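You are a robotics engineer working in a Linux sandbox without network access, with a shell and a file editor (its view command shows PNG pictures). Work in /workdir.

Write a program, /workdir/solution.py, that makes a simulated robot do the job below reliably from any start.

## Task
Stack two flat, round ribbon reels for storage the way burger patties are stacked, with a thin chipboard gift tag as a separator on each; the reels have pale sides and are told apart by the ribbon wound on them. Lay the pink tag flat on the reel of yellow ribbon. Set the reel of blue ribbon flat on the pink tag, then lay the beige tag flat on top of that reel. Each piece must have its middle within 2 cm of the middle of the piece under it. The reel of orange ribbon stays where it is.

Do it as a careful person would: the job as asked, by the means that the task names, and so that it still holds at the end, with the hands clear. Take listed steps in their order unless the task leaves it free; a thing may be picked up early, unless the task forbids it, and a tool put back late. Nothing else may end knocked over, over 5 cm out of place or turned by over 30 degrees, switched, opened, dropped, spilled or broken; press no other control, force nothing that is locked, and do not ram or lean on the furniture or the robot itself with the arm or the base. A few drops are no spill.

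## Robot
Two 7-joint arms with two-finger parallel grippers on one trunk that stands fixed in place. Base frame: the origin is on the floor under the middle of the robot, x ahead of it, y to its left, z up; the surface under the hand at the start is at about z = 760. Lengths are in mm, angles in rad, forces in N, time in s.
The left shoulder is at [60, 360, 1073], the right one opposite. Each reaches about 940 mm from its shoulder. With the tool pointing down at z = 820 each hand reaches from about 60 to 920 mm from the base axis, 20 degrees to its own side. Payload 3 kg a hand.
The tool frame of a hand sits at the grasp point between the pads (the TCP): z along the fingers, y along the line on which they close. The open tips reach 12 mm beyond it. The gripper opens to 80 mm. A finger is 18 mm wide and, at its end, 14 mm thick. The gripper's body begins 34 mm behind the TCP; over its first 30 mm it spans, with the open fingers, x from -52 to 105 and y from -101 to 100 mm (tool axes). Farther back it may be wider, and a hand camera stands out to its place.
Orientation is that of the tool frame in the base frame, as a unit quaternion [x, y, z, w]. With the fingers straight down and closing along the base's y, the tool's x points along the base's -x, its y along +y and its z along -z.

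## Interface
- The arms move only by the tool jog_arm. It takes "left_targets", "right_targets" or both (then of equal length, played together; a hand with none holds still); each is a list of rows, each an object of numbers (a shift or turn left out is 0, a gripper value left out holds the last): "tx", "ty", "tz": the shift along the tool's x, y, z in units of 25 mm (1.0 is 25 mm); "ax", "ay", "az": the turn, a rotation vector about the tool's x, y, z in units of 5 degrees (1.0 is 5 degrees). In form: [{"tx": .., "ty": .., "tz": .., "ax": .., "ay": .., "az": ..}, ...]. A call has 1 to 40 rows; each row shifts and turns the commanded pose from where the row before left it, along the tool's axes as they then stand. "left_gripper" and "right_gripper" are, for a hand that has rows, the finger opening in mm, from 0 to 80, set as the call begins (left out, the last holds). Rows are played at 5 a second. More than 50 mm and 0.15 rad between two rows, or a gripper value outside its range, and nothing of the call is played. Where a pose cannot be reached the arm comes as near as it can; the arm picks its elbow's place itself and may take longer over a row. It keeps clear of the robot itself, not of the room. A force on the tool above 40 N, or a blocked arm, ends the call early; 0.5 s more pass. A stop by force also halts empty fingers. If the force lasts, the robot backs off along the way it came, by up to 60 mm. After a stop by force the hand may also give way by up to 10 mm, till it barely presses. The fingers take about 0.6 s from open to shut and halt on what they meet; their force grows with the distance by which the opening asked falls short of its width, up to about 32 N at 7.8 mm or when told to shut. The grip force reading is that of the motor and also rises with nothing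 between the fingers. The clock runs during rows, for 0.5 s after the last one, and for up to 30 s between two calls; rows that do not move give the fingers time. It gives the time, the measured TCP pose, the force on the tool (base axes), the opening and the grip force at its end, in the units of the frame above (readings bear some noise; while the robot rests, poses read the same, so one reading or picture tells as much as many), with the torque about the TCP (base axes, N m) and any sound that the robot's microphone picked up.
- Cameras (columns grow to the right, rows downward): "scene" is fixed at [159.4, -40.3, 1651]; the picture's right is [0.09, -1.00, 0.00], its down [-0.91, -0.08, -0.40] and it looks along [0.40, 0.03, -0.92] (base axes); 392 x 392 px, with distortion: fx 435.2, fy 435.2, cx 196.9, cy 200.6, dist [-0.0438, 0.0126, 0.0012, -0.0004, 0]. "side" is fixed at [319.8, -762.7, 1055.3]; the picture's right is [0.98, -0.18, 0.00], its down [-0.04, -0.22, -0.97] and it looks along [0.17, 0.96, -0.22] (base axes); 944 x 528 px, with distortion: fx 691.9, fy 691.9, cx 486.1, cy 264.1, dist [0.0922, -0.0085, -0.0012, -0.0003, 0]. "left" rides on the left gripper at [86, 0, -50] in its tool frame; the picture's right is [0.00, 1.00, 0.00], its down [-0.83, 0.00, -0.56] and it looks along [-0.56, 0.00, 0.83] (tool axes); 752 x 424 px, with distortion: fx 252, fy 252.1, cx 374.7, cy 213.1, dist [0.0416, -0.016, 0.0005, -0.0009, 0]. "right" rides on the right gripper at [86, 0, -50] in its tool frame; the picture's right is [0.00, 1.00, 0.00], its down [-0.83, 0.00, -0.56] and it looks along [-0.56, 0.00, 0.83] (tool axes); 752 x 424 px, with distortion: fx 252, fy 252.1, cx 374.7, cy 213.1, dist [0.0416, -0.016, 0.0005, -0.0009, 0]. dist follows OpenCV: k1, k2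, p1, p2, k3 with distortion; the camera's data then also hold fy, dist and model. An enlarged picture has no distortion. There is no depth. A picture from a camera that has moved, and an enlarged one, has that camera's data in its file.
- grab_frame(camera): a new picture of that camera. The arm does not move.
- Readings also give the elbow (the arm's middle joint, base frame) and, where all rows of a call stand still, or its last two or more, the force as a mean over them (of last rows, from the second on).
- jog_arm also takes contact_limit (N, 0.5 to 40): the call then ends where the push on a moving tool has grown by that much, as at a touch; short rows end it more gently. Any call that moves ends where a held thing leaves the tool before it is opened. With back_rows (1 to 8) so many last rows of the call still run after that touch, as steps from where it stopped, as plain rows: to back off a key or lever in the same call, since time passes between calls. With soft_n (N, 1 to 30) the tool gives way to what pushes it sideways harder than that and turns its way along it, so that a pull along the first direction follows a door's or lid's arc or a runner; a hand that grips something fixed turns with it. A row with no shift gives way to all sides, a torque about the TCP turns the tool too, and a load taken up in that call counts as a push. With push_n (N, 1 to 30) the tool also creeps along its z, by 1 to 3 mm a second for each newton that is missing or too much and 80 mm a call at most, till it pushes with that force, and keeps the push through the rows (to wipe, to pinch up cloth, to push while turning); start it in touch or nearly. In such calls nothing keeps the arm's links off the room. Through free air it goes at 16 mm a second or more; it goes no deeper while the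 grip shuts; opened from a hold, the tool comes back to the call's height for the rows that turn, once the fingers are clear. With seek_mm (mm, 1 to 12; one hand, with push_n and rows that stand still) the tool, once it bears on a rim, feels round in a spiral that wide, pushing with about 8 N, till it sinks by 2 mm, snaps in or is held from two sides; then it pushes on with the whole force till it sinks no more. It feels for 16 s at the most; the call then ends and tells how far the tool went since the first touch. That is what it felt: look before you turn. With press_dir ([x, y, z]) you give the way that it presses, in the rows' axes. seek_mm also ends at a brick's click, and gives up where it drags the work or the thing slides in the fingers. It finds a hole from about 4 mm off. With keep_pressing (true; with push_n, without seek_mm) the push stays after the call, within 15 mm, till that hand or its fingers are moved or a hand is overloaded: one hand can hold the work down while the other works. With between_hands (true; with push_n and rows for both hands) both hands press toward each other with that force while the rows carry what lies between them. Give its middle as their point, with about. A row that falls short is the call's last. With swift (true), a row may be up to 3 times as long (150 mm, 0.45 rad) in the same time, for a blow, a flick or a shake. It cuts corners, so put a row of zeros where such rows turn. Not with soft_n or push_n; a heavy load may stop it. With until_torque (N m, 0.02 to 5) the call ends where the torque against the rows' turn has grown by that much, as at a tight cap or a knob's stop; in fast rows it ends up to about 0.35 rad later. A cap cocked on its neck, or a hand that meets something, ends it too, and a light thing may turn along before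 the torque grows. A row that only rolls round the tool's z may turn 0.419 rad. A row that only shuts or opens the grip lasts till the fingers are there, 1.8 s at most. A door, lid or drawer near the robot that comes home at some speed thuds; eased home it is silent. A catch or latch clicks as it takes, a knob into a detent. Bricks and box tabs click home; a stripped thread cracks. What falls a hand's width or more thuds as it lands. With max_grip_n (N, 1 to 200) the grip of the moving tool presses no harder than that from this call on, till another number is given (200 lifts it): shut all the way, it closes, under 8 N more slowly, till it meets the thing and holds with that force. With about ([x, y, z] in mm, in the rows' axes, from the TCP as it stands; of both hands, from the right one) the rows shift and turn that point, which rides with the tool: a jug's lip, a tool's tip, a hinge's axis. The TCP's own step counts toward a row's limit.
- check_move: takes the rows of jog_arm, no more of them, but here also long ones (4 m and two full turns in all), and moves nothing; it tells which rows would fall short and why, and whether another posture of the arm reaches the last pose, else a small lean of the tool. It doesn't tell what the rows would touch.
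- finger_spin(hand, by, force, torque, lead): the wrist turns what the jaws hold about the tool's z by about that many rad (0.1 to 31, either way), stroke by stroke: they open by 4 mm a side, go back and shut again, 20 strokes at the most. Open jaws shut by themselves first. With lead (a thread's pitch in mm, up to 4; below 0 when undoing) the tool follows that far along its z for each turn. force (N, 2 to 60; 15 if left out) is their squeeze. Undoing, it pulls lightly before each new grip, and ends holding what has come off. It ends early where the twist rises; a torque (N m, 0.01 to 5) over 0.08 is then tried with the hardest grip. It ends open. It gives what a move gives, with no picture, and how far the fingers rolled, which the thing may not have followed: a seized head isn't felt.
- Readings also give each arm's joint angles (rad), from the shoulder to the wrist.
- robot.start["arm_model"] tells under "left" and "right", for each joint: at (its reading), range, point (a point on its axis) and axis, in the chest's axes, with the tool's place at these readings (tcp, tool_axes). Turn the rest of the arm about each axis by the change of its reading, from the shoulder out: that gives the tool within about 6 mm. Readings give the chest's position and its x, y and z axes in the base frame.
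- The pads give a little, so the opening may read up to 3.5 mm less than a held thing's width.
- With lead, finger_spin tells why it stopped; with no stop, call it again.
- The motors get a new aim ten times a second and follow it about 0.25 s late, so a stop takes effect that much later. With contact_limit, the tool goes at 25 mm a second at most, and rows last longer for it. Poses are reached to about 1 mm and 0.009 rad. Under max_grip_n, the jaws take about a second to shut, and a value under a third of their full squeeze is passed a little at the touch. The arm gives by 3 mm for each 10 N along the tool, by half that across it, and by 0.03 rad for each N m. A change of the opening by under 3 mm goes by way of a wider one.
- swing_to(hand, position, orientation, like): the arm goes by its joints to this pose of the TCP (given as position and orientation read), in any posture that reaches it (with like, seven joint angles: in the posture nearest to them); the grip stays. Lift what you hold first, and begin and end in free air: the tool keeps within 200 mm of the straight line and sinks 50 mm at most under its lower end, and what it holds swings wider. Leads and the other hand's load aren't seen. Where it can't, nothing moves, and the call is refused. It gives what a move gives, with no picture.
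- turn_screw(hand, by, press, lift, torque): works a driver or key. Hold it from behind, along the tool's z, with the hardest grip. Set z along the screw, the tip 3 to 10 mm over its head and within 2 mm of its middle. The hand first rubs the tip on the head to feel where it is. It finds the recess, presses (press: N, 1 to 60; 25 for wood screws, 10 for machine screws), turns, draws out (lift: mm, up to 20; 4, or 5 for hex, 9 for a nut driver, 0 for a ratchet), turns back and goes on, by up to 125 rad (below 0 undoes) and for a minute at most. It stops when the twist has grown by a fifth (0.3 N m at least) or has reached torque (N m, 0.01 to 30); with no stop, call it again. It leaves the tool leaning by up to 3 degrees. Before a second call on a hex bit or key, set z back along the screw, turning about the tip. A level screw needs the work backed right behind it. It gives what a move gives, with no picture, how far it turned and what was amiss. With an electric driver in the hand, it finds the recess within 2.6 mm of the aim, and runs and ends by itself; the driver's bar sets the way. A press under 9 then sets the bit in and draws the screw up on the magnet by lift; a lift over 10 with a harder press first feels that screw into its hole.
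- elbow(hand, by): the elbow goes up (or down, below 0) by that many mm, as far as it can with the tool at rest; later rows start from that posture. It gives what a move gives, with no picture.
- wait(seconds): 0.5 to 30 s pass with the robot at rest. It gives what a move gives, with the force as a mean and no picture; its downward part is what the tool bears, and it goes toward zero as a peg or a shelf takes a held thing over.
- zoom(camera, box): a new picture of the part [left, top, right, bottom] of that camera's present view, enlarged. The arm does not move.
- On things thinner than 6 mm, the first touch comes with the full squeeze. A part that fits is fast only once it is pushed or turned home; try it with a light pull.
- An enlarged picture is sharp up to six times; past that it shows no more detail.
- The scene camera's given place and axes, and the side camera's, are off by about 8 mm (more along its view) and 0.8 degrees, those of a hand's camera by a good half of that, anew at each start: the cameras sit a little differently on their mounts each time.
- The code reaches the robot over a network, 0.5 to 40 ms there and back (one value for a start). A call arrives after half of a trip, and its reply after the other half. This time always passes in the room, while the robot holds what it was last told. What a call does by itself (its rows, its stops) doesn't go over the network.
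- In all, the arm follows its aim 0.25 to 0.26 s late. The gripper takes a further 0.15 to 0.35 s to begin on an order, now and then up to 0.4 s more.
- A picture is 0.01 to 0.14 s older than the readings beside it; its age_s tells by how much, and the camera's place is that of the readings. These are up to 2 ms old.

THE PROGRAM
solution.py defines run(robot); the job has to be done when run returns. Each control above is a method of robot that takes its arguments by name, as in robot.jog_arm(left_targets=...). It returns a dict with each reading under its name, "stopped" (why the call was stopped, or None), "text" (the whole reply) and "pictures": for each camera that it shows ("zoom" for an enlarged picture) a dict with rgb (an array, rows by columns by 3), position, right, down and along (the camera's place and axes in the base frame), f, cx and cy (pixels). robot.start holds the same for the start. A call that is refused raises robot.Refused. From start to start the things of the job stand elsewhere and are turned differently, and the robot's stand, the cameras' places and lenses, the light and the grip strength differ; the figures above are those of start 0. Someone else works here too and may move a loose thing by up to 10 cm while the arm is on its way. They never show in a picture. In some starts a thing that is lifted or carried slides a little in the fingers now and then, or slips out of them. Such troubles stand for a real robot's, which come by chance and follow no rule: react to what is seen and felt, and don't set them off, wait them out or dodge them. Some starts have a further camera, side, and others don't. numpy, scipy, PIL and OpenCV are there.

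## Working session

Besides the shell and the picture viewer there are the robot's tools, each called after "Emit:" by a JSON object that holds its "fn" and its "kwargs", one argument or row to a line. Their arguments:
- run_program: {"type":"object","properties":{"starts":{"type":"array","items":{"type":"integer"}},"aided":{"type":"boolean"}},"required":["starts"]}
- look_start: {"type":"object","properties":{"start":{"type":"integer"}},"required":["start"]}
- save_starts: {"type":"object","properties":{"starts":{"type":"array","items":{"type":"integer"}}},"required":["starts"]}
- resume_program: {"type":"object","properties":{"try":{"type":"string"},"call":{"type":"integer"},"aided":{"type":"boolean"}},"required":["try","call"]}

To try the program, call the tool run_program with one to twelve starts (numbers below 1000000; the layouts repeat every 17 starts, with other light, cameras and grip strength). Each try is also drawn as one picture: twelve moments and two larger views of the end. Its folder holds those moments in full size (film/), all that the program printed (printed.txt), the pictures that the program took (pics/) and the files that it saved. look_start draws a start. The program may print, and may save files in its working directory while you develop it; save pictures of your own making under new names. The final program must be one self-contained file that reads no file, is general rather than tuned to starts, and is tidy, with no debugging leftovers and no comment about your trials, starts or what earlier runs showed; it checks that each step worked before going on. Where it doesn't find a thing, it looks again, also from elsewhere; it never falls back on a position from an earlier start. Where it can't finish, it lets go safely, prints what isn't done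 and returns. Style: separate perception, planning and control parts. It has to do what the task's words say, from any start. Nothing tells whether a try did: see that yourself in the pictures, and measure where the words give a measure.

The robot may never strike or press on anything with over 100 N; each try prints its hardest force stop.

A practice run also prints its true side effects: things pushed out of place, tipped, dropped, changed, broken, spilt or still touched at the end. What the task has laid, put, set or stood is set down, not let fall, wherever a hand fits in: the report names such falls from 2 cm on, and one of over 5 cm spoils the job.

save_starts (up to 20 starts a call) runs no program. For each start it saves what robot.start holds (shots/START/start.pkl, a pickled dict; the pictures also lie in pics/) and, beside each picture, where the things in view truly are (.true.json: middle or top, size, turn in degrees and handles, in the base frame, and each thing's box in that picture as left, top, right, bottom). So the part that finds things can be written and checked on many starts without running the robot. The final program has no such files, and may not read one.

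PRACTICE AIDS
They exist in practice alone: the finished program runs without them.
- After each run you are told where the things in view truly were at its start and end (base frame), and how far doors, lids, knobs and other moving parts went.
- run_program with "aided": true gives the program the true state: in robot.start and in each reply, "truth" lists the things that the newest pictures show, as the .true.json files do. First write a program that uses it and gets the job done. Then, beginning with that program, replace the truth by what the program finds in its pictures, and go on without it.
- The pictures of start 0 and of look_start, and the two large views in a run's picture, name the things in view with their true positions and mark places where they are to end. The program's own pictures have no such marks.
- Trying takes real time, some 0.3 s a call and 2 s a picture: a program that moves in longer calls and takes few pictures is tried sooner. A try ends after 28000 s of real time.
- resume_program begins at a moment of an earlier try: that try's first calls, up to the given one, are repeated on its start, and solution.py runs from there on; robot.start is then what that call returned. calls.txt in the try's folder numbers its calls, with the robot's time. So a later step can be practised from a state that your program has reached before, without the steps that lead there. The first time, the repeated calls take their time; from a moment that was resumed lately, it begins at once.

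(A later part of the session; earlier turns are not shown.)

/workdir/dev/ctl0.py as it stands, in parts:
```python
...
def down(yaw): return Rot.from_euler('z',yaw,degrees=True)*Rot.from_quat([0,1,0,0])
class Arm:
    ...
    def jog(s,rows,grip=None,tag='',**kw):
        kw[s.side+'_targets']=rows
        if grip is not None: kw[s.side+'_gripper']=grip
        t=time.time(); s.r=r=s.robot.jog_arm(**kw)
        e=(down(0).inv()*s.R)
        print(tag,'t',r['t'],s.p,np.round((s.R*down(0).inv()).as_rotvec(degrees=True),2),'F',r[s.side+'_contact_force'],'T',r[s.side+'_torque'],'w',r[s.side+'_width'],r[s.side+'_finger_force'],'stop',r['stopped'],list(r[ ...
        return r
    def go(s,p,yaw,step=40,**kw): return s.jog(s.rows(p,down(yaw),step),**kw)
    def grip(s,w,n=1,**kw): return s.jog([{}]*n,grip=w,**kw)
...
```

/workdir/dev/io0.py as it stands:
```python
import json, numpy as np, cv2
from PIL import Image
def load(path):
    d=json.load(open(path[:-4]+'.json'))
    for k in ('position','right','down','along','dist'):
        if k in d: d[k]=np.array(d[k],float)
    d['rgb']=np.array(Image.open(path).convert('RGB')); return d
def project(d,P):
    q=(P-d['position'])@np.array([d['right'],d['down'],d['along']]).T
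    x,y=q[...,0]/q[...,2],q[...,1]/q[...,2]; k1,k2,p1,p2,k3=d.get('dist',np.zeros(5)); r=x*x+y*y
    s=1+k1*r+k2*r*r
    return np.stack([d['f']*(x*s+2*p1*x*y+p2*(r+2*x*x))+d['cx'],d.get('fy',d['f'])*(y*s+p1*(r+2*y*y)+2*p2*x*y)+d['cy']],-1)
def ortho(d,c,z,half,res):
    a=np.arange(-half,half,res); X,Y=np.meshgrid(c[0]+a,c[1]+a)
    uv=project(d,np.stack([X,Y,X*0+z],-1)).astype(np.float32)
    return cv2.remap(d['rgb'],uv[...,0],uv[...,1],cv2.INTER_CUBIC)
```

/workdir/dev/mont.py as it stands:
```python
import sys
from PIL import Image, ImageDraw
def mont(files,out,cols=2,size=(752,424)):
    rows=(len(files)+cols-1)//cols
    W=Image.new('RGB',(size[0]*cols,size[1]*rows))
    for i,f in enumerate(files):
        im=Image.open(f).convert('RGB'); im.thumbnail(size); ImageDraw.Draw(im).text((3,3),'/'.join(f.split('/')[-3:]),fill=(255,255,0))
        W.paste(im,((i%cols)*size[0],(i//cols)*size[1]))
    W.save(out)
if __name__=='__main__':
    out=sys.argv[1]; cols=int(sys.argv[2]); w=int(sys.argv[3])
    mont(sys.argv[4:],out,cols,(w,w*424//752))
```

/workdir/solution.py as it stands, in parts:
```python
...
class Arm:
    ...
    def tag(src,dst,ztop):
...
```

View /workdir/m1.png

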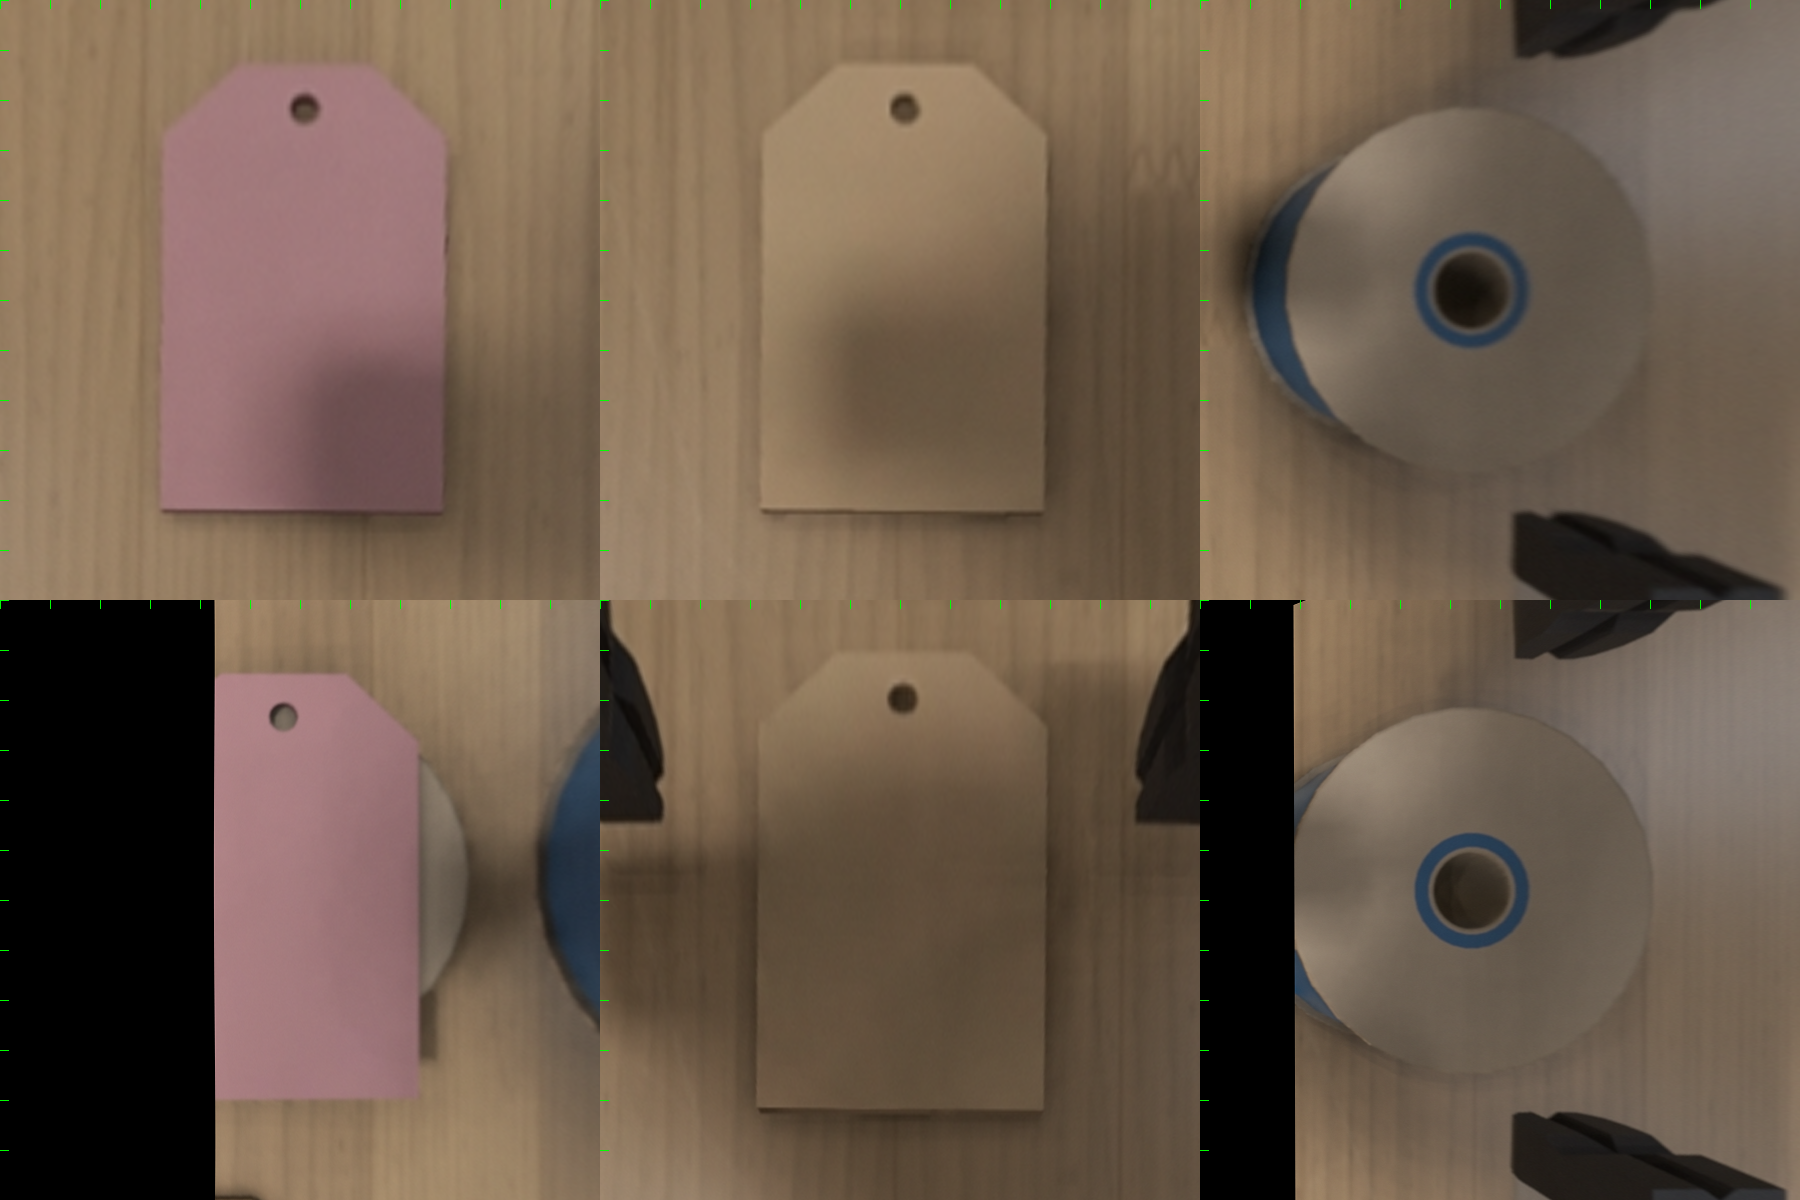

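```bash
cd /workdir; cat > dev/p0_head.py <<'E'
"""Stack pink tag, blue reel and beige tag on the reel of yellow ribbon.

Parts: the pieces' shapes, perception (hand cameras), planning (grasps, routes,
free places), control (one arm's moves) and the job that ties them together.
Lengths are in mm and angles in rad, in the base frame unless said otherwise.
"""
from dataclasses import dataclass, replace

import cv2
import numpy as np
from scipy import ndimage
from scipy.optimize import least_squares
from scipy.spatial.transform import Rotation

# ------------------------------------------------------------------- shapes

TABLE_Z = 760.0
WORK_AREA = (340.0, 860.0, -640.0, 680.0)   # x from, x to, y from, y to
REEL_RADIUS, RIBBON_RADIUS, RING_RADIUS, BORE_RADIUS = 38.0, 36.0, 12.0, 8.0
TAG_CORNERS = np.array([[44, -13], [44, 13], [30, 28], [-44, 28], [-44, -28], [30, -28]], float)
TAG_HOLE = np.array([35.3, 0.0])
THICKNESS = {"reel": 20.0, "tag": 2.2}
GRIP_WIDTH = {"reel": 76.0, "tag": 56.0}
KIND = {"yellow": "reel", "blue": "reel", "orange": "reel", "pink": "tag", "beige": "tag"}
UP = np.array([0.0, 0.0, 1.0])


def heading(angle):
    return np.stack([np.cos(angle), np.sin(angle)], -1)


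def circle(count):
    return heading(np.arange(count) * 2 * np.pi / count)


def tag_outline():
    """Points along a tag's edges, their outward normals and the edge each lies on."""
    points, normals, edges = [], [], []
    for edge, (a, b) in enumerate(zip(TAG_CORNERS, np.roll(TAG_CORNERS, -1, 0))):
        length = np.linalg.norm(b - a)
        along = (b - a) / length
        for distance in np.linspace(3, length - 3, int(length / 3)):
            points.append(a + distance * along)
            normals.append([along[1], -along[0]])
            edges.append(edge)
    return np.array(points), np.array(normals), np.array(edges)


def reel_outline():
    """The same for a reel's top side: its rim (edge 0) and its hub ring (edge 1)."""
    rim, ring = circle(56), circle(32)
    return (np.vstack([rim * REEL_RADIUS, ring * RING_RADIUS]), np.vstack([rim, ring]),
            np.repeat([0, 1], [len(rim), len(ring)]))


OUTLINE = {"tag": tag_outline(), "reel": reel_outline()}


@dataclass
class Piece:
    """A reel or a tag, given by the middle and the attitude of its top side."""
    kind: str
    top: np.ndarray
    yaw: float = 0.0
    lean: tuple = (0.0, 0.0)     # rotation vector about the base's x and y
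    colour: str = ""
    quality: float = 0.0

    @property
    def xy(self):
        return self.top[:2]

    @property
    def bottom(self):
        return self.top[2] - THICKNESS[self.kind]

    @property
    def tilt(self):
        return float(np.hypot(*self.lean))

    @property
    def axes(self):
        return (Rotation.from_rotvec([*self.lean, 0]) * Rotation.from_rotvec(self.yaw * UP)).as_matrix()

    def place(self, points):
        """Base coordinates of points that are given in the plane of the top side."""
        return self.top + np.asarray(points) @ self.axes[:, :2].T

E
cat > dev/p1_perc.py <<'E'

# --------------------------------------------------------------- perception

# Log colours become brightness, red-green and yellow-blue, so shade barely alters the last two.
OPPONENT = np.array([[1 / 3, 1 / 3, 1 / 3], [1, -1, 0], [0, 1, -1]], np.float32)
EDGE_WEIGHTS = np.array([1.0, 1.0, 0.7], np.float32)


class View:
    """One picture with its camera; `shift` corrects the camera's given place."""

    def __init__(self, picture, shift=(0.0, 0.0, 0.0)):
        self.origin = np.asarray(picture["position"], float) + shift
        self.axes = np.array([picture[name] for name in ("right", "down", "along")], float)
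        self.focal = np.array([picture["f"], picture.get("fy", picture["f"])])
        self.centre = np.array([picture["cx"], picture["cy"]])
        self.dist = picture.get("dist", np.zeros(5))
        self.image = np.log(np.asarray(picture["rgb"], np.float32) + 6) @ OPPONENT.T
        self.image[:2] = self.image[-2:] = self.image[:, :14] = self.image[:, -14:] = np.nan

    def project(self, points):
        local = (points - self.origin) @ self.axes.T
        depth = np.maximum(local[..., 2], 1e-3)
        x, y = local[..., 0] / depth, local[..., 1] / depth
        k1, k2, p1, p2, k3 = self.dist
        r2 = x * x + y * y
        gain = 1 + r2 * (k1 + r2 * (k2 + r2 * k3))
        bent = np.stack([x * gain + 2 * p1 * x * y + p2 * (r2 + 2 * x * x),
                         y * gain + 2 * p2 * x * y + p1 * (r2 + 2 * y * y)], -1)
        return np.where((r2 < 2.5)[..., None], bent * self.focal + self.centre, -1e3)

    def sample(self, points):
        """Colours at base points; NaN where the picture does not show them."""
        pixels = self.project(points).astype(np.float32)
        grid = pixels if pixels.ndim == 3 else pixels.reshape(-1, 1, 2)
        colours = cv2.remap(self.image, grid, None, cv2.INTER_LINEAR,
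                            borderMode=cv2.BORDER_CONSTANT, borderValue=(np.nan,) * 3)
        return colours.reshape(points.shape)

    def from_above(self, area, z, cell):
        """A level patch at height z as a map, and each cell's base point."""
        x, y = np.meshgrid(np.arange(area[0], area[1], cell), np.arange(area[2], area[3], cell))
        points = np.stack([x, y, np.full_like(x, z)], -1)
        return self.sample(points), points

    def pixel_size(self, point):
        return float(np.linalg.norm(point - self.origin) / self.focal[0])


def square(xy, half):
    return xy[0] - half, xy[0] + half, xy[1] - half, xy[1] + half


def median_colour(colours):
    colours = colours.reshape(-1, 3)
    colours = colours[np.isfinite(colours[:, 0])]
    return np.median(colours, 0) if len(colours) else np.full(3, np.nan)


def table_colour(view):
    """The wood's colour: the median of the brighter part of the work area."""
    colours = view.from_above(WORK_AREA, TABLE_Z, 8.0)[0].reshape(-1, 3)
    colours = colours[np.isfinite(colours[:, 0])]
    if not len(colours):
        return np.full(3, np.nan)
    return median_colour(colours[colours[:, 0] > np.percentile(colours[:, 0], 85) - 0.45])


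def peaks(score, floor, count, spacing):
    """Indices of the best local maxima of a map."""
    found = np.argwhere((score == ndimage.maximum_filter(score, spacing)) & (score > floor))
    return [tuple(index) for index in sorted(found, key=lambda index: -score[tuple(index)])[:count]]


def reel_candidates(view, area, z):
    """Places where a dark bore lies in an even, pale disc."""
    cell = 1.5
    colours, points = view.from_above(area, z, cell)
    seen = np.isfinite(colours[..., 0]).astype(np.float32)
    light = np.nan_to_num(colours[..., 0])
    radius = np.hypot(*np.mgrid[-20:21, -20:21]) * cell

    def mean(values, inner, outer):
        kernel = ((radius >= inner) & (radius <= outer)).astype(np.float32)
        share = cv2.filter2D(seen, -1, kernel / kernel.sum())
        return cv2.filter2D(values, -1, kernel / kernel.sum()) / np.maximum(share, 1e-3)

    side = mean(light, 15, 29)
    spread = np.sqrt(np.maximum(mean(light * light, 15, 29) - side * side, 0))
    score = (side - mean(light, 0, 6) - 1.5 * spread) * ndimage.minimum_filter(seen, 15)
    return [Piece("reel", points[index]) for index in peaks(score, 0.1, 6, 21)]


def tag_candidates(view, area, z):
    """Poses at which the edges in the picture run along a tag's outline."""
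    cell, reach = 2.0, 28
    colours, points = view.from_above(area, z, cell / 2)
    gy, gx = np.gradient(cv2.GaussianBlur(colours * EDGE_WEIGHTS, (5, 5), 0.9), axis=(0, 1))
    xx, yy, xy = (np.nan_to_num((a * b).sum(-1)) for a, b in ((gx, gx), (gy, gy), (gx, gy)))
    norm = xx + yy + 0.014 ** 2

    def coarse(values):
        return cv2.GaussianBlur(values, (0, 0), 1.2)[::2, ::2]

    cos2, sin2, busy = coarse((xx - yy) / norm), coarse(2 * xy / norm), coarse((xx + yy) / norm)
    outline, normals, edges = OUTLINE["tag"]
    weights = np.bincount(edges)[edges] ** -0.5
    weights /= weights.sum()

    def gather(values, offsets, gains):
        kernel = np.zeros((2 * reach + 1,) * 2, np.float32)
        cells = np.rint(offsets / cell).astype(int) + reach
        np.add.at(kernel, (cells[:, 1], cells[:, 0]), gains)
        return cv2.filter2D(values, -1, kernel, borderType=cv2.BORDER_CONSTANT)

    yaws = np.radians(np.arange(0, 360, 6))
    scores = []
    for yaw in yaws:
        turn = np.array([heading(yaw), heading(yaw + np.pi / 2)])
        angle = 2 * (np.arctan2(normals[:, 1], normals[:, 0]) + yaw)
        scores.append(gather(cos2, outline @ turn, weights * np.cos(angle))
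                      + gather(sin2, outline @ turn, weights * np.sin(angle))
                      - gather(busy, 0.6 * outline @ turn, 0.6 * weights))
    best, which = np.max(scores, 0), np.argmax(scores, 0)
    return [Piece("tag", points[::2, ::2][index], yaws[which[index]])
            for index in peaks(best, 0.12, 6, 11)]


def edge_offsets(view, piece, window):
    """For each outline point, how far outward the clearest edge lies (NaN if unseen)."""
    outline, normals, _ = OUTLINE[piece.kind]
    pixel = view.pixel_size(piece.top)
    step = 0.3 * pixel
    count = int(window / step) + 2
    offsets = np.arange(-count, count + 1) * step
    across = outline[:, None] + offsets[None, :, None] * normals[:, None]
    tangents = (normals @ [[0, 1], [-1, 0]])[:, None]
    profiles = np.mean([view.sample(piece.place(across + slide * tangents))
                        for slide in (-1.4, -0.7, 0.0, 0.7, 1.4)], 0)
    seen = np.isfinite(profiles).all((1, 2))
    slopes = ndimage.gaussian_filter1d(np.nan_to_num(profiles) * EDGE_WEIGHTS, 2.0, 1, order=1, mode="nearest")
    strength = np.linalg.norm(slopes, axis=-1)
    best = np.argmax((strength * np.exp(-0.5 * (offsets / window) ** 2))[:, 1:-1], 1) + 1
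    before, at, after = (strength[np.arange(len(best)), best + k] for k in (-1, 0, 1))
    fraction = np.clip(0.5 * (after - before) / np.maximum(2 * at - before - after, 1e-9), -0.5, 0.5)
    return np.where(seen, offsets[best] + fraction * step, np.nan)


def fit_outline(view, guess, height_slack=8.0, lean_slack=0.003):
    """Move a guessed piece until its outline lies on the edges in the picture."""
    outline, normals, edges = OUTLINE[guess.kind]
    pixel = view.pixel_size(guess.top)
    slack = np.array([50, 50, height_slack, 0.5 if guess.kind == "tag" else 1e-3, lean_slack, lean_slack])

    def moved(change):
        dx, dy, dz, turn, *lean = change * slack
        return replace(guess, top=guess.top + [dx, dy, dz], yaw=guess.yaw + turn,
                       lean=tuple(np.add(guess.lean, lean)))

    def misfit(change, rays, used):
        piece = moved(change)
        eye, sight = (view.origin - piece.top) @ piece.axes, rays @ piece.axes
        hits = eye[:2] - eye[2] * sight[:, :2] / sight[:, 2:]
        errors = ((hits - outline[used]) * normals[used]).sum(1) / (0.7 * pixel)
        return np.concatenate([np.sign(errors) * np.sqrt(np.log1p(errors ** 2)), change])

    change = np.zeros(6)
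    for window in (4.5, 3.0, 2.0):
        offsets = edge_offsets(view, moved(change), max(window, 2 * pixel))
        used = np.isfinite(offsets)
        if used.mean() < 0.45:
            return None
        rays = moved(change).place(outline + offsets[:, None] * normals)[used] - view.origin
        change = least_squares(misfit, change, args=(rays, used), method="lm", xtol=1e-4, ftol=1e-4).x
    piece = moved(change)
    offsets = edge_offsets(view, piece, max(3.0, 3 * pixel))
    agree = np.where(np.isfinite(offsets), np.abs(offsets) < max(0.9, 0.9 * pixel), 0.45)
    return replace(piece, quality=float(np.mean([agree[edges == edge].mean() for edge in np.unique(edges)])))


def ribbon_points(view, reel, heights):
    """Points on the part of the ribbon that faces the camera."""
    eye = (view.origin - reel.top) @ reel.axes
    arc = heading(np.arctan2(eye[1], eye[0]) + np.linspace(-0.7, 0.7, 15)) * RIBBON_RADIUS
    return np.array([reel.place(arc) + (height - THICKNESS["reel"]) * reel.axes[:, 2] for height in heights])


def reel_features(view, reel):
    around = circle(24)
    side = median_colour(view.sample(reel.place(around * 17)))
    ring = median_colour(view.sample(reel.place(around * 10.5))) - side
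    bore = median_colour(view.sample(reel.place(around * 4))) - side
    ribbon = median_colour(view.sample(ribbon_points(view, reel, (5, 8, 11)))) - side
    return ring, bore, ribbon


def tag_features(view, tag):
    face = view.sample(tag.place(OUTLINE["tag"][0] * 0.6))
    hole = median_colour(view.sample(tag.place(TAG_HOLE + circle(8) * 1.6))) - median_colour(view.sample(tag.place(TAG_HOLE + circle(12) * 5.8)))
    return median_colour(face) - table_colour(view), hole
E
cat > dev/t1.py <<'E'
import sys,json,glob,time; sys.path.insert(0,'dev')
from io0 import load
exec(open('dev/p0_head.py').read()+open('dev/p1_perc.py').read())
np.set_printoptions(precision=2,suppress=True,linewidth=200)
rows=[]
for s in map(int,sys.argv[1:]):
    th={}
    for f in glob.glob(f'shots/{s}/pics/*.true.json'):
        for t in json.load(open(f))['things']:
            if 'reel' in t['name'] or 'tag' in t['name']: th[tuple(t['centre'])]=t['name'].split()[-1]
    for cam in ('left','right'):
        v=View(load(f'shots/{s}/pics/000_{cam}.png')); t0=time.time()
        for kind,fn in (('reel',reel_candidates),('tag',tag_candidates)):
            hit=set()
            for c in fn(v,WORK_AREA,TABLE_Z+THICKNESS[kind]):
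                p=fit_outline(v,c)
                if p is None: continue
                d,k=min((np.linalg.norm(p.xy-k[:2]),k) for k in th if th[k]==kind)
                f=(reel_features if kind=='reel' else tag_features)(v,p)
                if d<20: hit.add(k)
                rows.append(dict(s=s,cam=cam,kind=kind,true=bool(d<20),q=p.quality,err=(p.top-[k[0],k[1],TABLE_Z+THICKNESS[kind]]).tolist(),top=p.top.tolist(),yaw=p.yaw,f=np.concatenate(f).tolist(),px=v.pixel_size(p.top)))
            for k in th:
                if th[k]==kind and k not in hit:
                    uv=v.project(np.array(k,float))
                    if 50<uv[0]<700 and 30<uv[1]<290: print('MISS',s,cam,kind,k,uv)
    print(s,round(time.time()-t0,1),end='; ',flush=True)
json.dump(rows,open('dev/rows.json','w'))
E
python3 dev/t1.py $(seq 0 16)
cat > dev/t1b.py <<'E'
import json,numpy as np
np.set_printoptions(precision=2,suppress=True,linewidth=200)
R=json.load(open('dev/rows.json'))
for kind in ('reel','tag'):
    T=[r for r in R if r['kind']==kind and r['true']]; F=[r for r in R if r['kind']==kind and not r['true']]
    print(kind,len(T),len(F)); print(' true q',np.sort([r['q'] for r in T])[:20]); print(' false q',np.sort([r['q'] for r in F])[::-1][:20])
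    print(' err',np.mean([r['err'] for r in T],0),np.std([r['err'] for r in T],0),np.abs([r['err'] for r in T]).max(0))
    for r in sorted(F,key=lambda r:-r['q'])[:4]+sorted(T,key=lambda r:r['q'])[:6]: print('  ',r['true'],r['s'],r['cam'],round(r['q'],2),np.array(r['top']),round(r['yaw'],2),np.array(r['f']),round(r['px'],2))
E
python3 dev/t1b.py
```

```text
0 2.8; 1 2.6; 2 2.5; 3 2.6; 4 2.6; 5 2.5; 6 2.7; 7 2.7; 8 2.8; 9 2.6; 10 2.7; 11 2.6; 12 2.6; 13 2.7; 14 2.6; 15 2.6; 16 2.6; reel 63 136
 true q [0.4  0.43 0.44 0.44 0.5  0.5  0.5  0.5  0.5  0.5  0.5  0.5  0.5  0.5  0.5  0.55 0.55 0.56 0.56 0.56]
 false q [0.64 0.62 0.58 0.55 0.54 0.54 0.54 0.53 0.53 0.51 0.51 0.51 0.5  0.5  0.5  0.49 0.48 0.48 0.48 0.48]
 err [-1.13 -0.63 -1.53] [4.75 3.55 6.  ] [10.53  8.23 14.95]
   False 12 left 0.64 [811.17  95.31 773.06] 0.0 [-0.28  0.01 -0.01 -0.79 -0.15 -0.05  0.04  0.02  0.  ] 1.51
   False 11 left 0.62 [ 866.07 -225.02  777.02] -0.0 [-0.62 -0.   -0.   -0.78  0.01 -0.   -0.3   0.03  0.06] 3.24
   False 8 left 0.58 [797.53 -78.45 782.15] -0.0 [-0.35 -0.01  0.01 -0.74  0.02  0.02  0.11 -0.   -0.  ] 2.48
   False 15 left 0.55 [760.71  66.84 776.08] 0.0 [-0.31 -0.08 -0.03 -0.7  -0.11 -0.02  0.12  0.01  0.  ] 1.85
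   True 0 left 0.4 [547.43 -14.27 780.26] 0.0 [-0.21  0.07  0.53 -1.14  0.06  0.12 -0.88  0.16  0.99] 1.52
   True 13 left 0.43 [ 626.3  -186.25  772.4 ] 0.0 [-0.16  0.07  0.39 -1.09  0.04  0.12 -0.84  0.15  0.97] 1.73
   True 2 left 0.44 [ 688.84 -186.96  785.44] -0.0 [-0.36 -0.17 -0.22 -1.01  0.06  0.06 -0.82 -0.47 -0.36] 2.38
   True 10 left 0.44 [ 549.19 -175.97  786.14] -0.0 [-0.15  0.05  0.33 -0.96  0.03  0.08 -0.82  0.14  0.95] 1.71
   True 1 left 0.5 [565.97  26.7  777.5 ] 0.0 [-0.14  0.05  0.34 -0.81  0.06  0.11 -0.39  0.13  1.05] 1.94
   True 2 right 0.5 [ 667.27 -376.83  781.43] 0.0 [-0.25  0.21  0.19 -1.12  0.21  0.27 -0.89  0.46  0.73] 1.85
tag 55 143
 true q [0.48 0.66 0.7  0.76 0.8  0.89 0.96 0.97 0.99 1.   1.   1.   1.   1.   1.   1.   1.   1.   1.   1.  ]
 false q [0.76 0.75 0.73 0.72 0.72 0.71 0.71 0.71 0.7  0.7  0.7  0.7  0.7  0.69 0.69 0.69 0.69 0.69 0.68 0.68]
 err [ 0.13  0.65 -3.32] [5.59 3.97 6.34] [15.3  11.95 18.51]
   False 9 left 0.76 [784.87 644.59 769.27] 0.05 [ 0.31 -0.11 -0.19  0.   -0.   -0.  ] 2.33
   False 3 left 0.75 [521.63 270.39 765.59] -0.0 [ 0.02 -0.   -0.01  0.   -0.    0.  ] 1.51
   False 7 left 0.73 [ 848.33 -244.61  754.53] 4.61 [ 0.35 -0.16 -0.26 -0.    0.   -0.  ] 2.66
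   False 4 right 0.72 [ 717.64 -323.9   764.54] 3.21 [-0.11 -0.06 -0.11 -0.01 -0.01 -0.01] 1.85
   True 12 right 0.48 [698.06 -92.57 773.61] 0.01 [ 0.19  0.09 -0.26  0.01  0.   -0.  ] 1.65
   True 3 left 0.66 [522.7  357.95 760.36] 3.14 [ 0.13 -0.   -0.02 -0.    0.    0.01] 1.44
   True 5 left 0.7 [536.02 156.91 763.31] 4.71 [ 0.17  0.1  -0.26   nan   nan   nan] 1.05
   True 9 right 0.76 [508.79 103.19 757.82] 4.71 [ 0.13  0.1  -0.26 -0.45 -0.03  0.15] 1.71
   True 16 left 0.8 [680.73 202.47 770.67] 4.71 [-0.11  0.01  0.   -0.22  0.01  0.05] 1.42
   True 16 right 0.89 [671.47 193.46 763.6 ] 4.71 [-0.1   0.    0.01 -0.62  0.07  0.13] 2.29
```

Emit:
{"fn": "save_starts", "kwargs": {
  "starts": [17,18,19,20,21,22,23,24,25,26,27,28,29,30,31,32,33,34,35,36]
}}

```text
shots/17: start.pkl, pics/000_scene.true.json, pics/000_right.true.json, pics/000_left.true.json, pics/000_side.true.json
shots/18: start.pkl, pics/000_scene.true.json, pics/000_right.true.json, pics/000_left.true.json, pics/000_side.true.json
shots/19: start.pkl, pics/000_scene.true.json, pics/000_right.true.json, pics/000_left.true.json, pics/000_side.true.json
shots/20: start.pkl, pics/000_scene.true.json, pics/000_right.true.json, pics/000_left.true.json, pics/000_side.true.json
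shots/21: start.pkl, pics/000_scene.true.json, pics/000_right.true.json, pics/000_left.true.json, pics/000_side.true.json
shots/22: start.pkl, pics/000_scene.true.json, pics/000_right.true.json, pics/000_left.true.json, pics/000_side.true.json
shots/23: start.pkl, pics/000_scene.true.json, pics/000_right.true.json, pics/000_left.true.json, pics/000_side.true.json
shots/24: start.pkl, pics/000_scene.true.json, pics/000_right.true.json, pics/000_left.true.json, pics/000_side.true.json
shots/25: start.pkl, pics/000_scene.true.json, pics/000_right.true.json, pics/000_left.true.json, pics/000_side.true.json
shots/26: start.pkl, pics/000_scene.true.json, pics/000_right.true.json, pics/000_left.true.json, pics/000_side.true.json
shots/27: start.pkl, pics/000_scene.true.json, pics/000_right.true.json, pics/000_left.true.json, pics/000_side.true.json
shots/28: start.pkl, pics/000_scene.true.json, pics/000_right.true.json, pics/000_left.true.json, pics/000_side.true.json
shots/29: start.pkl, pics/000_scene.true.json, pics/000_right.true.json, pics/000_left.true.json, pics/000_side.true.json
shots/30: start.pkl, pics/000_scene.true.json, pics/000_right.true.json, pics/000_left.true.json, pics/000_side.true.json
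shots/31: start.pkl, pics/000_scene.true.json, pics/000_right.true.json, pics/000_left.true.json, pics/000_side.true.json
shots/32: start.pkl, pics/000_scene.true.json, pics/000_right.true.json, pics/000_left.true.json, pics/000_side.true.json
shots/33: start.pkl, pics/000_scene.true.json, pics/000_right.true.json, pics/000_left.true.json, pics/000_side.true.json
shots/34: start.pkl, pics/000_scene.true.json, pics/000_right.true.json, pics/000_left.true.json, pics/000_side.true.json
shots/35: start.pkl, pics/000_scene.true.json, pics/000_right.true.json, pics/000_left.true.json, pics/000_side.true.json
shots/36: start.pkl, pics/000_scene.true.json, pics/000_right.true.json, pics/000_left.true.json, pics/000_side.true.json
```

```bash
cd /workdir; cat dev/ctl0.py > solution.py; cat >> solution.py <<'E'
def run(robot):
    L=Arm(robot,'left'); R=Arm(robot,'right')
    def tr(a,xy):
        t=[t for t in a.r['truth'] if np.linalg.norm(np.array(t['centre'][:2])-xy)<45 and ('reel' in t['name'] or 'tag' in t['name'])]
        print('      truth',[(k['centre'],k['yaw'],k['tilt']) for k in t])
    src=np.array([543,-240.])
    R.go([*src,830],0,tag='above')
    for i in range(4): R.jog([{}],tag='still')
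    for i in range(3): R.jog([{'ty':0.02}],tag='+0.5y')
    for i in range(3): R.jog([{'ty':-0.02}],tag='-0.5y')
    for i in range(4): R.jog([{'tz':0.2}],tag='5 down')
    for i in range(2): R.jog([{'tz':0.04}]*5,tag='5 down slow',contact_limit=3)
    for off in (0,2.5,3.5,5):
        for i in range(3): R.go([src[0],src[1]+off,797],0,tag='hover %g'%off)
        robot.grab_frame(camera='right')
        R.jog([{'tz':0.08}]*10,tag='descend',contact_limit=3); tr(R,src)
        R.jog([{}]*3,tag='still')
        R.jog([{'tz':-(800-R.p[2])/25/3}]*3,tag='up'); tr(R,src)
    R.go([560,-400,1000],0)
    src=np.array([677,199.])
    L.go([*src,860],-90,tag='above'); robot.grab_frame(camera='left')
    L.go([*src,785],-90,tag='low',grip=66)
    L.go([*src,765],-90,step=2,tag='touch',contact_limit=3); robot.grab_frame(camera='left')
    L.grip(30,tag='shut',max_grip_n=15); tr(L,src)
    L.go([*src,785],-90,tag='low',grip=16)
    L.go([*src,765],-90,step=2,tag='touch',contact_limit=2); tr(L,src)
    r=L.jog([{}]*2+[{'ty':-0.2}]*6,tag='drag',push_n=4); tr(L,src); print(r['text'][-300:])
    robot.grab_frame(camera='left')
    L.jog([{'tz':-0.4}]*3,tag='up'); tr(L,src)
    c=robot.check_move(left_targets=L.rows([700,-200,772],down(-90),step=500,turn=1)); print(c['text'])
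    c=robot.check_move(left_targets=L.rows([630,-190,792],down(-90),step=500,turn=1)); print(c['text'])
    c=robot.check_move(left_targets=L.rows([620,-170,792],down(-90),step=500,turn=1)); print(c['text'])
    c=robot.check_move(left_targets=L.rows([600,100,792],down(150),step=500,turn=1)); print(c['text'])
E
```

```text
(no output)
```

Emit:
{"fn": "run_program", "kwargs": {
  "starts": [16],
  "aided": true
}}

```text
start 16: the program ran to its end; ended at 59 s after 61 calls; force stops 0; side effects: none; picture: runs/004_start16/film.png
truly, at the start (base frame, mm): chipboard gift tag middle [610.0, 3.0, 761.0], turned -90.0 degrees; ribbon reel middle [506.0, -87.0, 769.0], turned 20.0 degrees; ribbon reel middle [543.0, -240.0, 769.0], turned -57.0 degrees; chipboard gift tag middle [677.0, 199.0, 761.0], turned -90.0 degrees; ribbon reel middle [615.0, -370.0, 769.0], turned -90.0 degrees; brush cap middle [750.0, -357.0, 768.0], turned 10.0 degrees; lemon pencil middle [838.0, 164.0, 769.0], turned -119.0 degrees; yellow pencil middle [845.0, 160.0, 769.0], turned -119.0 degrees; orange pencil middle [852.0, 155.0, 769.0], turned -119.0 degrees; scarlet pencil middle [859.0, 151.0, 769.0], turned -119.0 degrees; cherry pencil middle [867.0, 147.0, 769.0], turned -119.0 degrees; magenta pencil middle [874.0, 143.0, 769.0], turned -119.0 degrees; water brush middle [812.0, -127.0, 769.0], turned -89.0 degrees; crimson pencil middle [881.0, 140.0, 769.0], turned -119.0 degrees; violet pencil middle [888.0, 135.0, 769.0], turned -119.0 degrees; indigo pencil middle [895.0, 131.0, 769.0], turned -119.0 degrees
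truly, at the end (base frame, mm): chipboard gift tag middle [610.0, 3.0, 761.0], turned -90.0 degrees; ribbon reel middle [506.0, -87.0, 769.0], turned 20.0 degrees; ribbon reel middle [543.0, -240.0, 769.0], turned -57.0 degrees; chipboard gift tag middle [656.0, 199.0, 761.0], turned -90.0 degrees; lemon pencil middle [838.0, 164.0, 769.0], turned -119.0 degrees; yellow pencil middle [845.0, 160.0, 769.0], turned -119.0 degrees; orange pencil middle [852.0, 155.0, 769.0], turned -119.0 degrees; scarlet pencil middle [859.0, 151.0, 769.0], turned -119.0 degrees; cherry pencil middle [867.0, 147.0, 769.0], turned -119.0 degrees; magenta pencil middle [874.0, 143.0, 769.0], turned -119.0 degrees; ribbon reel middle [615.0, -370.0, 769.0], turned -90.0 degrees; crimson pencil middle [881.0, 140.0, 769.0], turned -119.0 degrees; violet pencil middle [888.0, 135.0, 769.0], turned -119.0 degrees; indigo pencil middle [895.0, 131.0, 769.0], turned -119.0 degrees; cobalt pencil middle [904.0, 129.0, 769.0], turned -119.0 degrees; navy pencil middle [910.0, 123.0, 769.0], turned -119.0 degrees
es on the row's line, as far along as the tool got [] 0.7
      truth [([543.0, -240.0, 769.0], -57.0, 0)]
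still t 38.8 [ 543.  -235.9  791.5] [0. 0. 0.] F [0.0, 0.0, -0.6] T [0.0, 0.03, -0.05] w 80.1 0.2 stop None [] 0.7
up t 39.9 [ 543.4 -236.   800. ] [0. 0. 0.] F [0.1, -0.7, -0.3] T [0.01, -0.01, -0.01] w 80.1 0.2 stop None [] 0.8
      truth [([543.0, -240.0, 769.0], -57.0, 0)]
 t 41.8 [ 560.5 -397.9 1000.4] [0.11 0.   0.  ] F [-0.5, 0.5, -0.9] T [0.01, 0.01, 0.0] w 80.1 0.0 stop None [] 0.8
above t 45.2 [677.1 199.6 860.4] [  0.     0.   -90.16] F [0.8, -0.1, 0.4] T [-0.01, -0.03, -0.01] w 80.1 0.0 stop None [] 2.2
low t 46.7 [677.4 198.  784.4] [  0.     0.   -90.16] F [-0.9, 0.0, 0.6] T [0.0, -0.04, 0.0] w 66.0 0.0 stop None [] 1.2
touch t 48.5 [677.1 199.1 774.9] [  0.    0.  -89.6] F [0.9, -0.1, 0.4] T [-0.02, 0.03, 0.02] w 66.0 0.0 stop stopped in row 7 (left hand): the force on the tool changed by as much as was asked; the commanded pose now lies on the row's line, as far along as the tool got [] 1.8
shut t 51.7 [677.2 199.1 774.9] [  0.    0.  -89.6] F [-0.2, -0.4, 0.0] T [-0.03, 0.02, 0.04] w 30.0 0.1 stop None [] 2.6
      truth [([677.0, 199.0, 761.0], -90.0, 0)]
low t 52.9 [677.4 198.7 784.9] [  0.    -0.13 -90.16] F [-0.7, 0.0, 0.0] T [0.01, -0.03, -0.02] w 18.1 0.1 stop None [] 1.6
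touch t 54.9 [676.2 198.4 774. ] [  0.13  -0.13 -90.16] F [0.3, -0.2, 0.9] T [0.01, -0.03, 0.03] w 21.0 0.0 stop stopped in row 7 (left hand): the force on the tool changed by as much as was asked; the commanded pose now lies on the row's line, as far along as the tool got [] 2.1
      truth [([677.0, 199.0, 761.0], -90.0, 0)]
drag t 57.7 [647.  198.6 774. ] [  0.13  -0.13 -90.  ] F [-0.7, 1.3, 6.7] T [0.01, 0.03, 0.0] w 17.4 0.0 stop None [] 3.4
      truth [([656.0, 199.0, 761.0], -90.0, 0)]
right_finger_force: 0.0
right_joint angles: [-0.073, -0.049, 0.0, 2.321, 0.0, 0.869, -0.073]
right_elbow: [128.7, -364.4, 1393.3]
left joints allow a turn about the tool's z of: [2.967, -4.014]
chest position: [-0.3, 0.1, 1072.9]
chest axes: [[1.0, 0.0, 0.0002], [0.0, 1.0, 0.0], [-0.0002, 0.0, 1.0]]
up t 59.5 [646.2 198.6 802. ] [  0.13  -0.13 -90.  ] F [0.6, 0.0, 0.8] T [0.01, 0.03, 0.02] w 17.3 0.1 stop None [] 1.8
      truth [([656.0, 199.0, 761.0], -90.0, 0)]
left hand would fall short: row 1 (row 1: the arm is stretched; short by 68.0 mm and 0.0 rad; no clear posture reaches the last pose from here)
every row is in reach
every row is in reach
every row is in reach
```

```bash
cd /workdir; sed 's/: the force on the tool changed.*//' runs/004_start16/printed.txt | cut -c1-170 | head -58;  P=runs/004_start16/pics; ls $P | grep png | tr '\n' ' '; python3 dev/mont.py m1.png 2 600 $(ls $P/0[1-9]*.png | tail -4)
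```

```text
above t 1.6 [ 543.1 -239.6  829.3] [0.   0.11 0.  ] F [-0.1, -0.2, 0.2] T [-0.01, -0.02, -0.03] w 80.1 0.1 stop None [] 1.6
still t 2.3 [ 543.5 -239.4  829.2] [0. 0. 0.] F [0.3, 0.8, 0.2] T [0.01, -0.02, -0.02] w 80.1 0.1 stop None [] 0.6
still t 3.0 [ 543.6 -239.5  829.4] [0. 0. 0.] F [-0.1, 0.0, -0.6] T [0.01, 0.01, -0.01] w 80.1 0.0 stop None [] 0.6
still t 3.7 [ 543.6 -239.5  829.4] [0. 0. 0.] F [0.0, -0.2, -0.1] T [-0.02, -0.02, 0.0] w 80.1 0.0 stop None [] 0.7
still t 4.4 [ 543.6 -239.5  829.4] [0. 0. 0.] F [0.2, 0.6, -0.4] T [0.0, 0.0, -0.02] w 80.1 0.1 stop None [] 0.7
+0.5y t 5.1 [ 543.6 -239.5  829.4] [0. 0. 0.] F [-0.3, -0.4, 0.2] T [0.04, -0.01, -0.01] w 80.1 0.1 stop None [] 0.6
+0.5y t 5.8 [ 543.1 -238.9  830.5] [0. 0. 0.] F [0.0, -0.8, 0.4] T [0.02, 0.01, 0.02] w 80.1 0.2 stop None [] 1.2
+0.5y t 6.5 [ 543.2 -239.   830.4] [0. 0. 0.] F [-0.8, 0.6, -0.4] T [-0.01, 0.02, 0.06] w 80.1 0.1 stop None [] 0.7
-0.5y t 7.3 [ 543.2 -239.   830.4] [0. 0. 0.] F [-0.8, 0.0, -0.3] T [0.0, -0.01, 0.0] w 80.1 0.1 stop None [] 0.7
-0.5y t 8.0 [ 543.7 -239.8  830.4] [0. 0. 0.] F [0.0, 0.5, -0.2] T [0.01, 0.03, -0.01] w 80.1 0.0 stop None [] 0.7
-0.5y t 8.7 [ 543.7 -239.8  830.3] [0. 0. 0.] F [0.9, -0.8, -0.6] T [-0.03, 0.05, -0.02] w 80.1 0.1 stop None [] 0.7
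5 down t 9.4 [ 543.5 -239.8  824.6] [0. 0. 0.] F [0.0, -0.1, 0.4] T [0.01, -0.03, 0.03] w 80.1 0.0 stop None [] 0.7
5 down t 10.1 [ 543.7 -239.8  820.2] [0. 0. 0.] F [-0.1, 0.7, -0.2] T [0.02, 0.01, 0.04] w 80.1 0.0 stop None [] 0.7
5 down t 10.8 [ 543.9 -239.3  814.8] [0. 0. 0.] F [-0.2, 0.4, 0.7] T [0.04, 0.03, -0.02] w 80.1 0.0 stop None [] 0.6
5 down t 11.5 [ 543.9 -240.6  810.3] [0. 0. 0.] F [0.7, 1.0, 0.0] T [0.01, 0.0, 0.02] w 80.1 0.1 stop None [] 1.0
5 down slow t 13.0 [ 543.1 -239.7  805.2] [0. 0. 0.] F [-0.3, -0.9, -0.1] T [0.02, 0.01, 0.02] w 80.1 0.0 stop None [] 1.3
5 down slow t 14.6 [ 543.1 -239.9  800.1] [0. 0. 0.] F [-0.3, -1.1, 0.3] T [0.01, -0.02, -0.02] w 80.1 0.0 stop None [] 1.3
hover 0 t 15.3 [ 542.9 -239.7  796.9] [0. 0. 0.] F [0.3, -0.3, -0.8] T [-0.02, 0.0, 0.02] w 80.1 0.1 stop None [] 0.7
hover 0 t 16.0 [ 542.9 -239.7  796.9] [0. 0. 0.] F [-0.1, -0.8, 0.1] T [-0.05, 0.02, 0.02] w 80.1 0.1 stop None [] 0.6
hover 0 t 16.7 [ 543.5 -240.9  797. ] [0. 0. 0.] F [0.0, -0.3, 0.2] T [-0.01, 0.03, -0.03] w 80.1 0.0 stop None [] 0.8
descend t 19.2 [ 543.1 -241.2  777. ] [0. 0. 0.] F [0.3, 0.0, 0.3] T [0.0, 0.01, -0.02] w 80.1 0.0 stop None [] 2.1
      truth [([543.0, -240.0, 769.0], -57.0, 0)]
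still t 20.3 [ 543.  -241.2  777.1] [0. 0. 0.] F [0.5, -0.2, 1.0] T [0.02, 0.01, -0.01] w 80.1 0.0 stop None [] 1.0
up t 21.4 [ 543.4 -241.   800.5] [0. 0. 0.] F [0.9, -0.1, -0.3] T [-0.02, 0.02, 0.02] w 80.1 0.1 stop None [] 1.0
      truth [([543.0, -240.0, 769.0], -57.0, 0)]
hover 2.5 t 22.1 [ 542.9 -237.6  796.1] [0. 0. 0.] F [-0.4, 0.0, -0.2] T [-0.02, 0.0, -0.02] w 80.1 0.1 stop None [] 1.0
hover 2.5 t 22.9 [ 543.2 -237.7  797.2] [0. 0. 0.] F [0.5, 0.0, 0.3] T [-0.02, -0.01, 0.0] w 80.1 0.0 stop None [] 0.7
hover 2.5 t 23.6 [ 543.2 -237.7  797.1] [0. 0. 0.] F [-0.1, 1.0, 0.6] T [-0.02, -0.02, 0.0] w 80.1 0.1 stop None [] 0.7
descend t 26.1 [ 542.6 -237.1  777.5] [0. 0. 0.] F [-0.5, 0.2, -0.7] T [-0.01, 0.02, -0.02] w 80.1 0.0 stop None [] 2.1
      truth [([543.0, -240.0, 769.0], -57.0, 0)]
still t 27.2 [ 542.6 -237.1  777.6] [0. 0. 0.] F [1.2, -0.5, 0.9] T [0.01, 0.02, 0.0] w 80.1 0.1 stop None [] 0.9
up t 28.3 [ 542.6 -237.1  799.8] [0. 0. 0.] F [0.3, -0.1, -0.3] T [0.03, 0.01, -0.01] w 80.1 0.1 stop None [] 1.2
      truth [([543.0, -240.0, 769.0], -57.0, 0)]
hover 3.5 t 29.0 [ 543.4 -236.7  796.8] [0. 0. 0.] F [0.3, 0.0, 0.0] T [-0.03, 0.05, 0.01] w 80.1 0.0 stop None [] 0.4
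hover 3.5 t 29.8 [ 543.5 -236.7  796.8] [0. 0. 0.] F [0.4, 0.5, -0.4] T [0.0, 0.04, 0.0] w 80.1 0.1 stop None [] 0.4
hover 3.5 t 30.5 [ 542.2 -236.2  796.9] [0. 0. 0.] F [-0.4, -0.5, 0.4] T [-0.03, 0.01, 0.02] w 80.1 0.0 stop None [] 0.4
descend t 31.9 [ 542.2 -236.2  791.5] [-0.11  0.    0.  ] F [-0.4, -0.7, 0.8] T [-0.04, -0.03, -0.01] w 80.1 0.1 stop stopped in row 5 (right hand)
      truth [([543.0, -240.0, 769.0], -57.0, 0)]
still t 33.0 [ 542.2 -236.2  791.6] [0. 0. 0.] F [-0.4, -0.8, 0.2] T [-0.03, -0.01, -0.01] w 80.1 0.1 stop None [] 0.7
up t 34.2 [ 542.4 -235.9  800.4] [0. 0. 0.] F [0.3, 0.0, -0.1] T [0.02, -0.01, 0.03] w 80.1 0.1 stop None [] 0.8
      truth [([543.0, -240.0, 769.0], -57.0, 0)]
hover 5 t 34.9 [ 542.8 -234.8  797.3] [0. 0. 0.] F [-0.1, 0.1, 0.3] T [-0.01, 0.06, -0.03] w 80.1 0.0 stop None [] 0.4
hover 5 t 35.6 [ 542.8 -234.9  797.4] [0. 0. 0.] F [0.1, -0.5, 0.0] T [0.0, -0.02, 0.0] w 80.1 0.0 stop None [] 0.3
hover 5 t 36.3 [ 543.3 -235.6  796. ] [0. 0. 0.] F [-0.4, -0.3, 1.2] T [-0.01, -0.02, 0.01] w 80.1 0.1 stop None [] 0.3
descend t 37.7 [ 543.  -235.9  791.5] [0. 0. 0.] F [0.1, 0.9, 1.4] T [-0.02, 0.03, 0.04] w 80.1 0.1 stop stopped in row 4 (right hand)
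      truth [([543.0, -240.0, 769.0], -57.0, 0)]
still t 38.8 [ 543.  -235.9  791.5] [0. 0. 0.] F [0.0, 0.0, -0.6] T [0.0, 0.03, -0.05] w 80.1 0.2 stop None [] 0.7
up t 39.9 [ 543.4 -236.   800. ] [0. 0. 0.] F [0.1, -0.7, -0.3] T [0.01, -0.01, -0.01] w 80.1 0.2 stop None [] 0.8
      truth [([543.0, -240.0, 769.0], -57.0, 0)]
 t 41.8 [ 560.5 -397.9 1000.4] [0.11 0.   0.  ] F [-0.5, 0.5, -0.9] T [0.01, 0.01, 0.0] w 80.1 0.0 stop None [] 0.8
above t 45.2 [677.1 199.6 860.4] [  0.     0.   -90.16] F [0.8, -0.1, 0.4] T [-0.01, -0.03, -0.01] w 80.1 0.0 stop None [] 2.2
low t 46.7 [677.4 198.  784.4] [  0.     0.   -90.16] F [-0.9, 0.0, 0.6] T [0.0, -0.04, 0.0] w 66.0 0.0 stop None [] 1.2
touch t 48.5 [677.1 199.1 774.9] [  0.    0.  -89.6] F [0.9, -0.1, 0.4] T [-0.02, 0.03, 0.02] w 66.0 0.0 stop stopped in row 7 (left hand)
shut t 51.7 [677.2 199.1 774.9] [  0.    0.  -89.6] F [-0.2, -0.4, 0.0] T [-0.03, 0.02, 0.04] w 30.0 0.1 stop None [] 2.6
      truth [([677.0, 199.0, 761.0], -90.0, 0)]
low t 52.9 [677.4 198.7 784.9] [  0.    -0.13 -90.16] F [-0.7, 0.0, 0.0] T [0.01, -0.03, -0.02] w 18.1 0.1 stop None [] 1.6
touch t 54.9 [676.2 198.4 774. ] [  0.13  -0.13 -90.16] F [0.3, -0.2, 0.9] T [0.01, -0.03, 0.03] w 21.0 0.0 stop stopped in row 7 (left hand)
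      truth [([677.0, 199.0, 761.0], -90.0, 0)]
000_left.png 000_right.png 000_scene.png 000_side.png 024_right.png 032_right.png 040_right.png 048_right.png 056_left.png 059_left.png 066_left.png 
```

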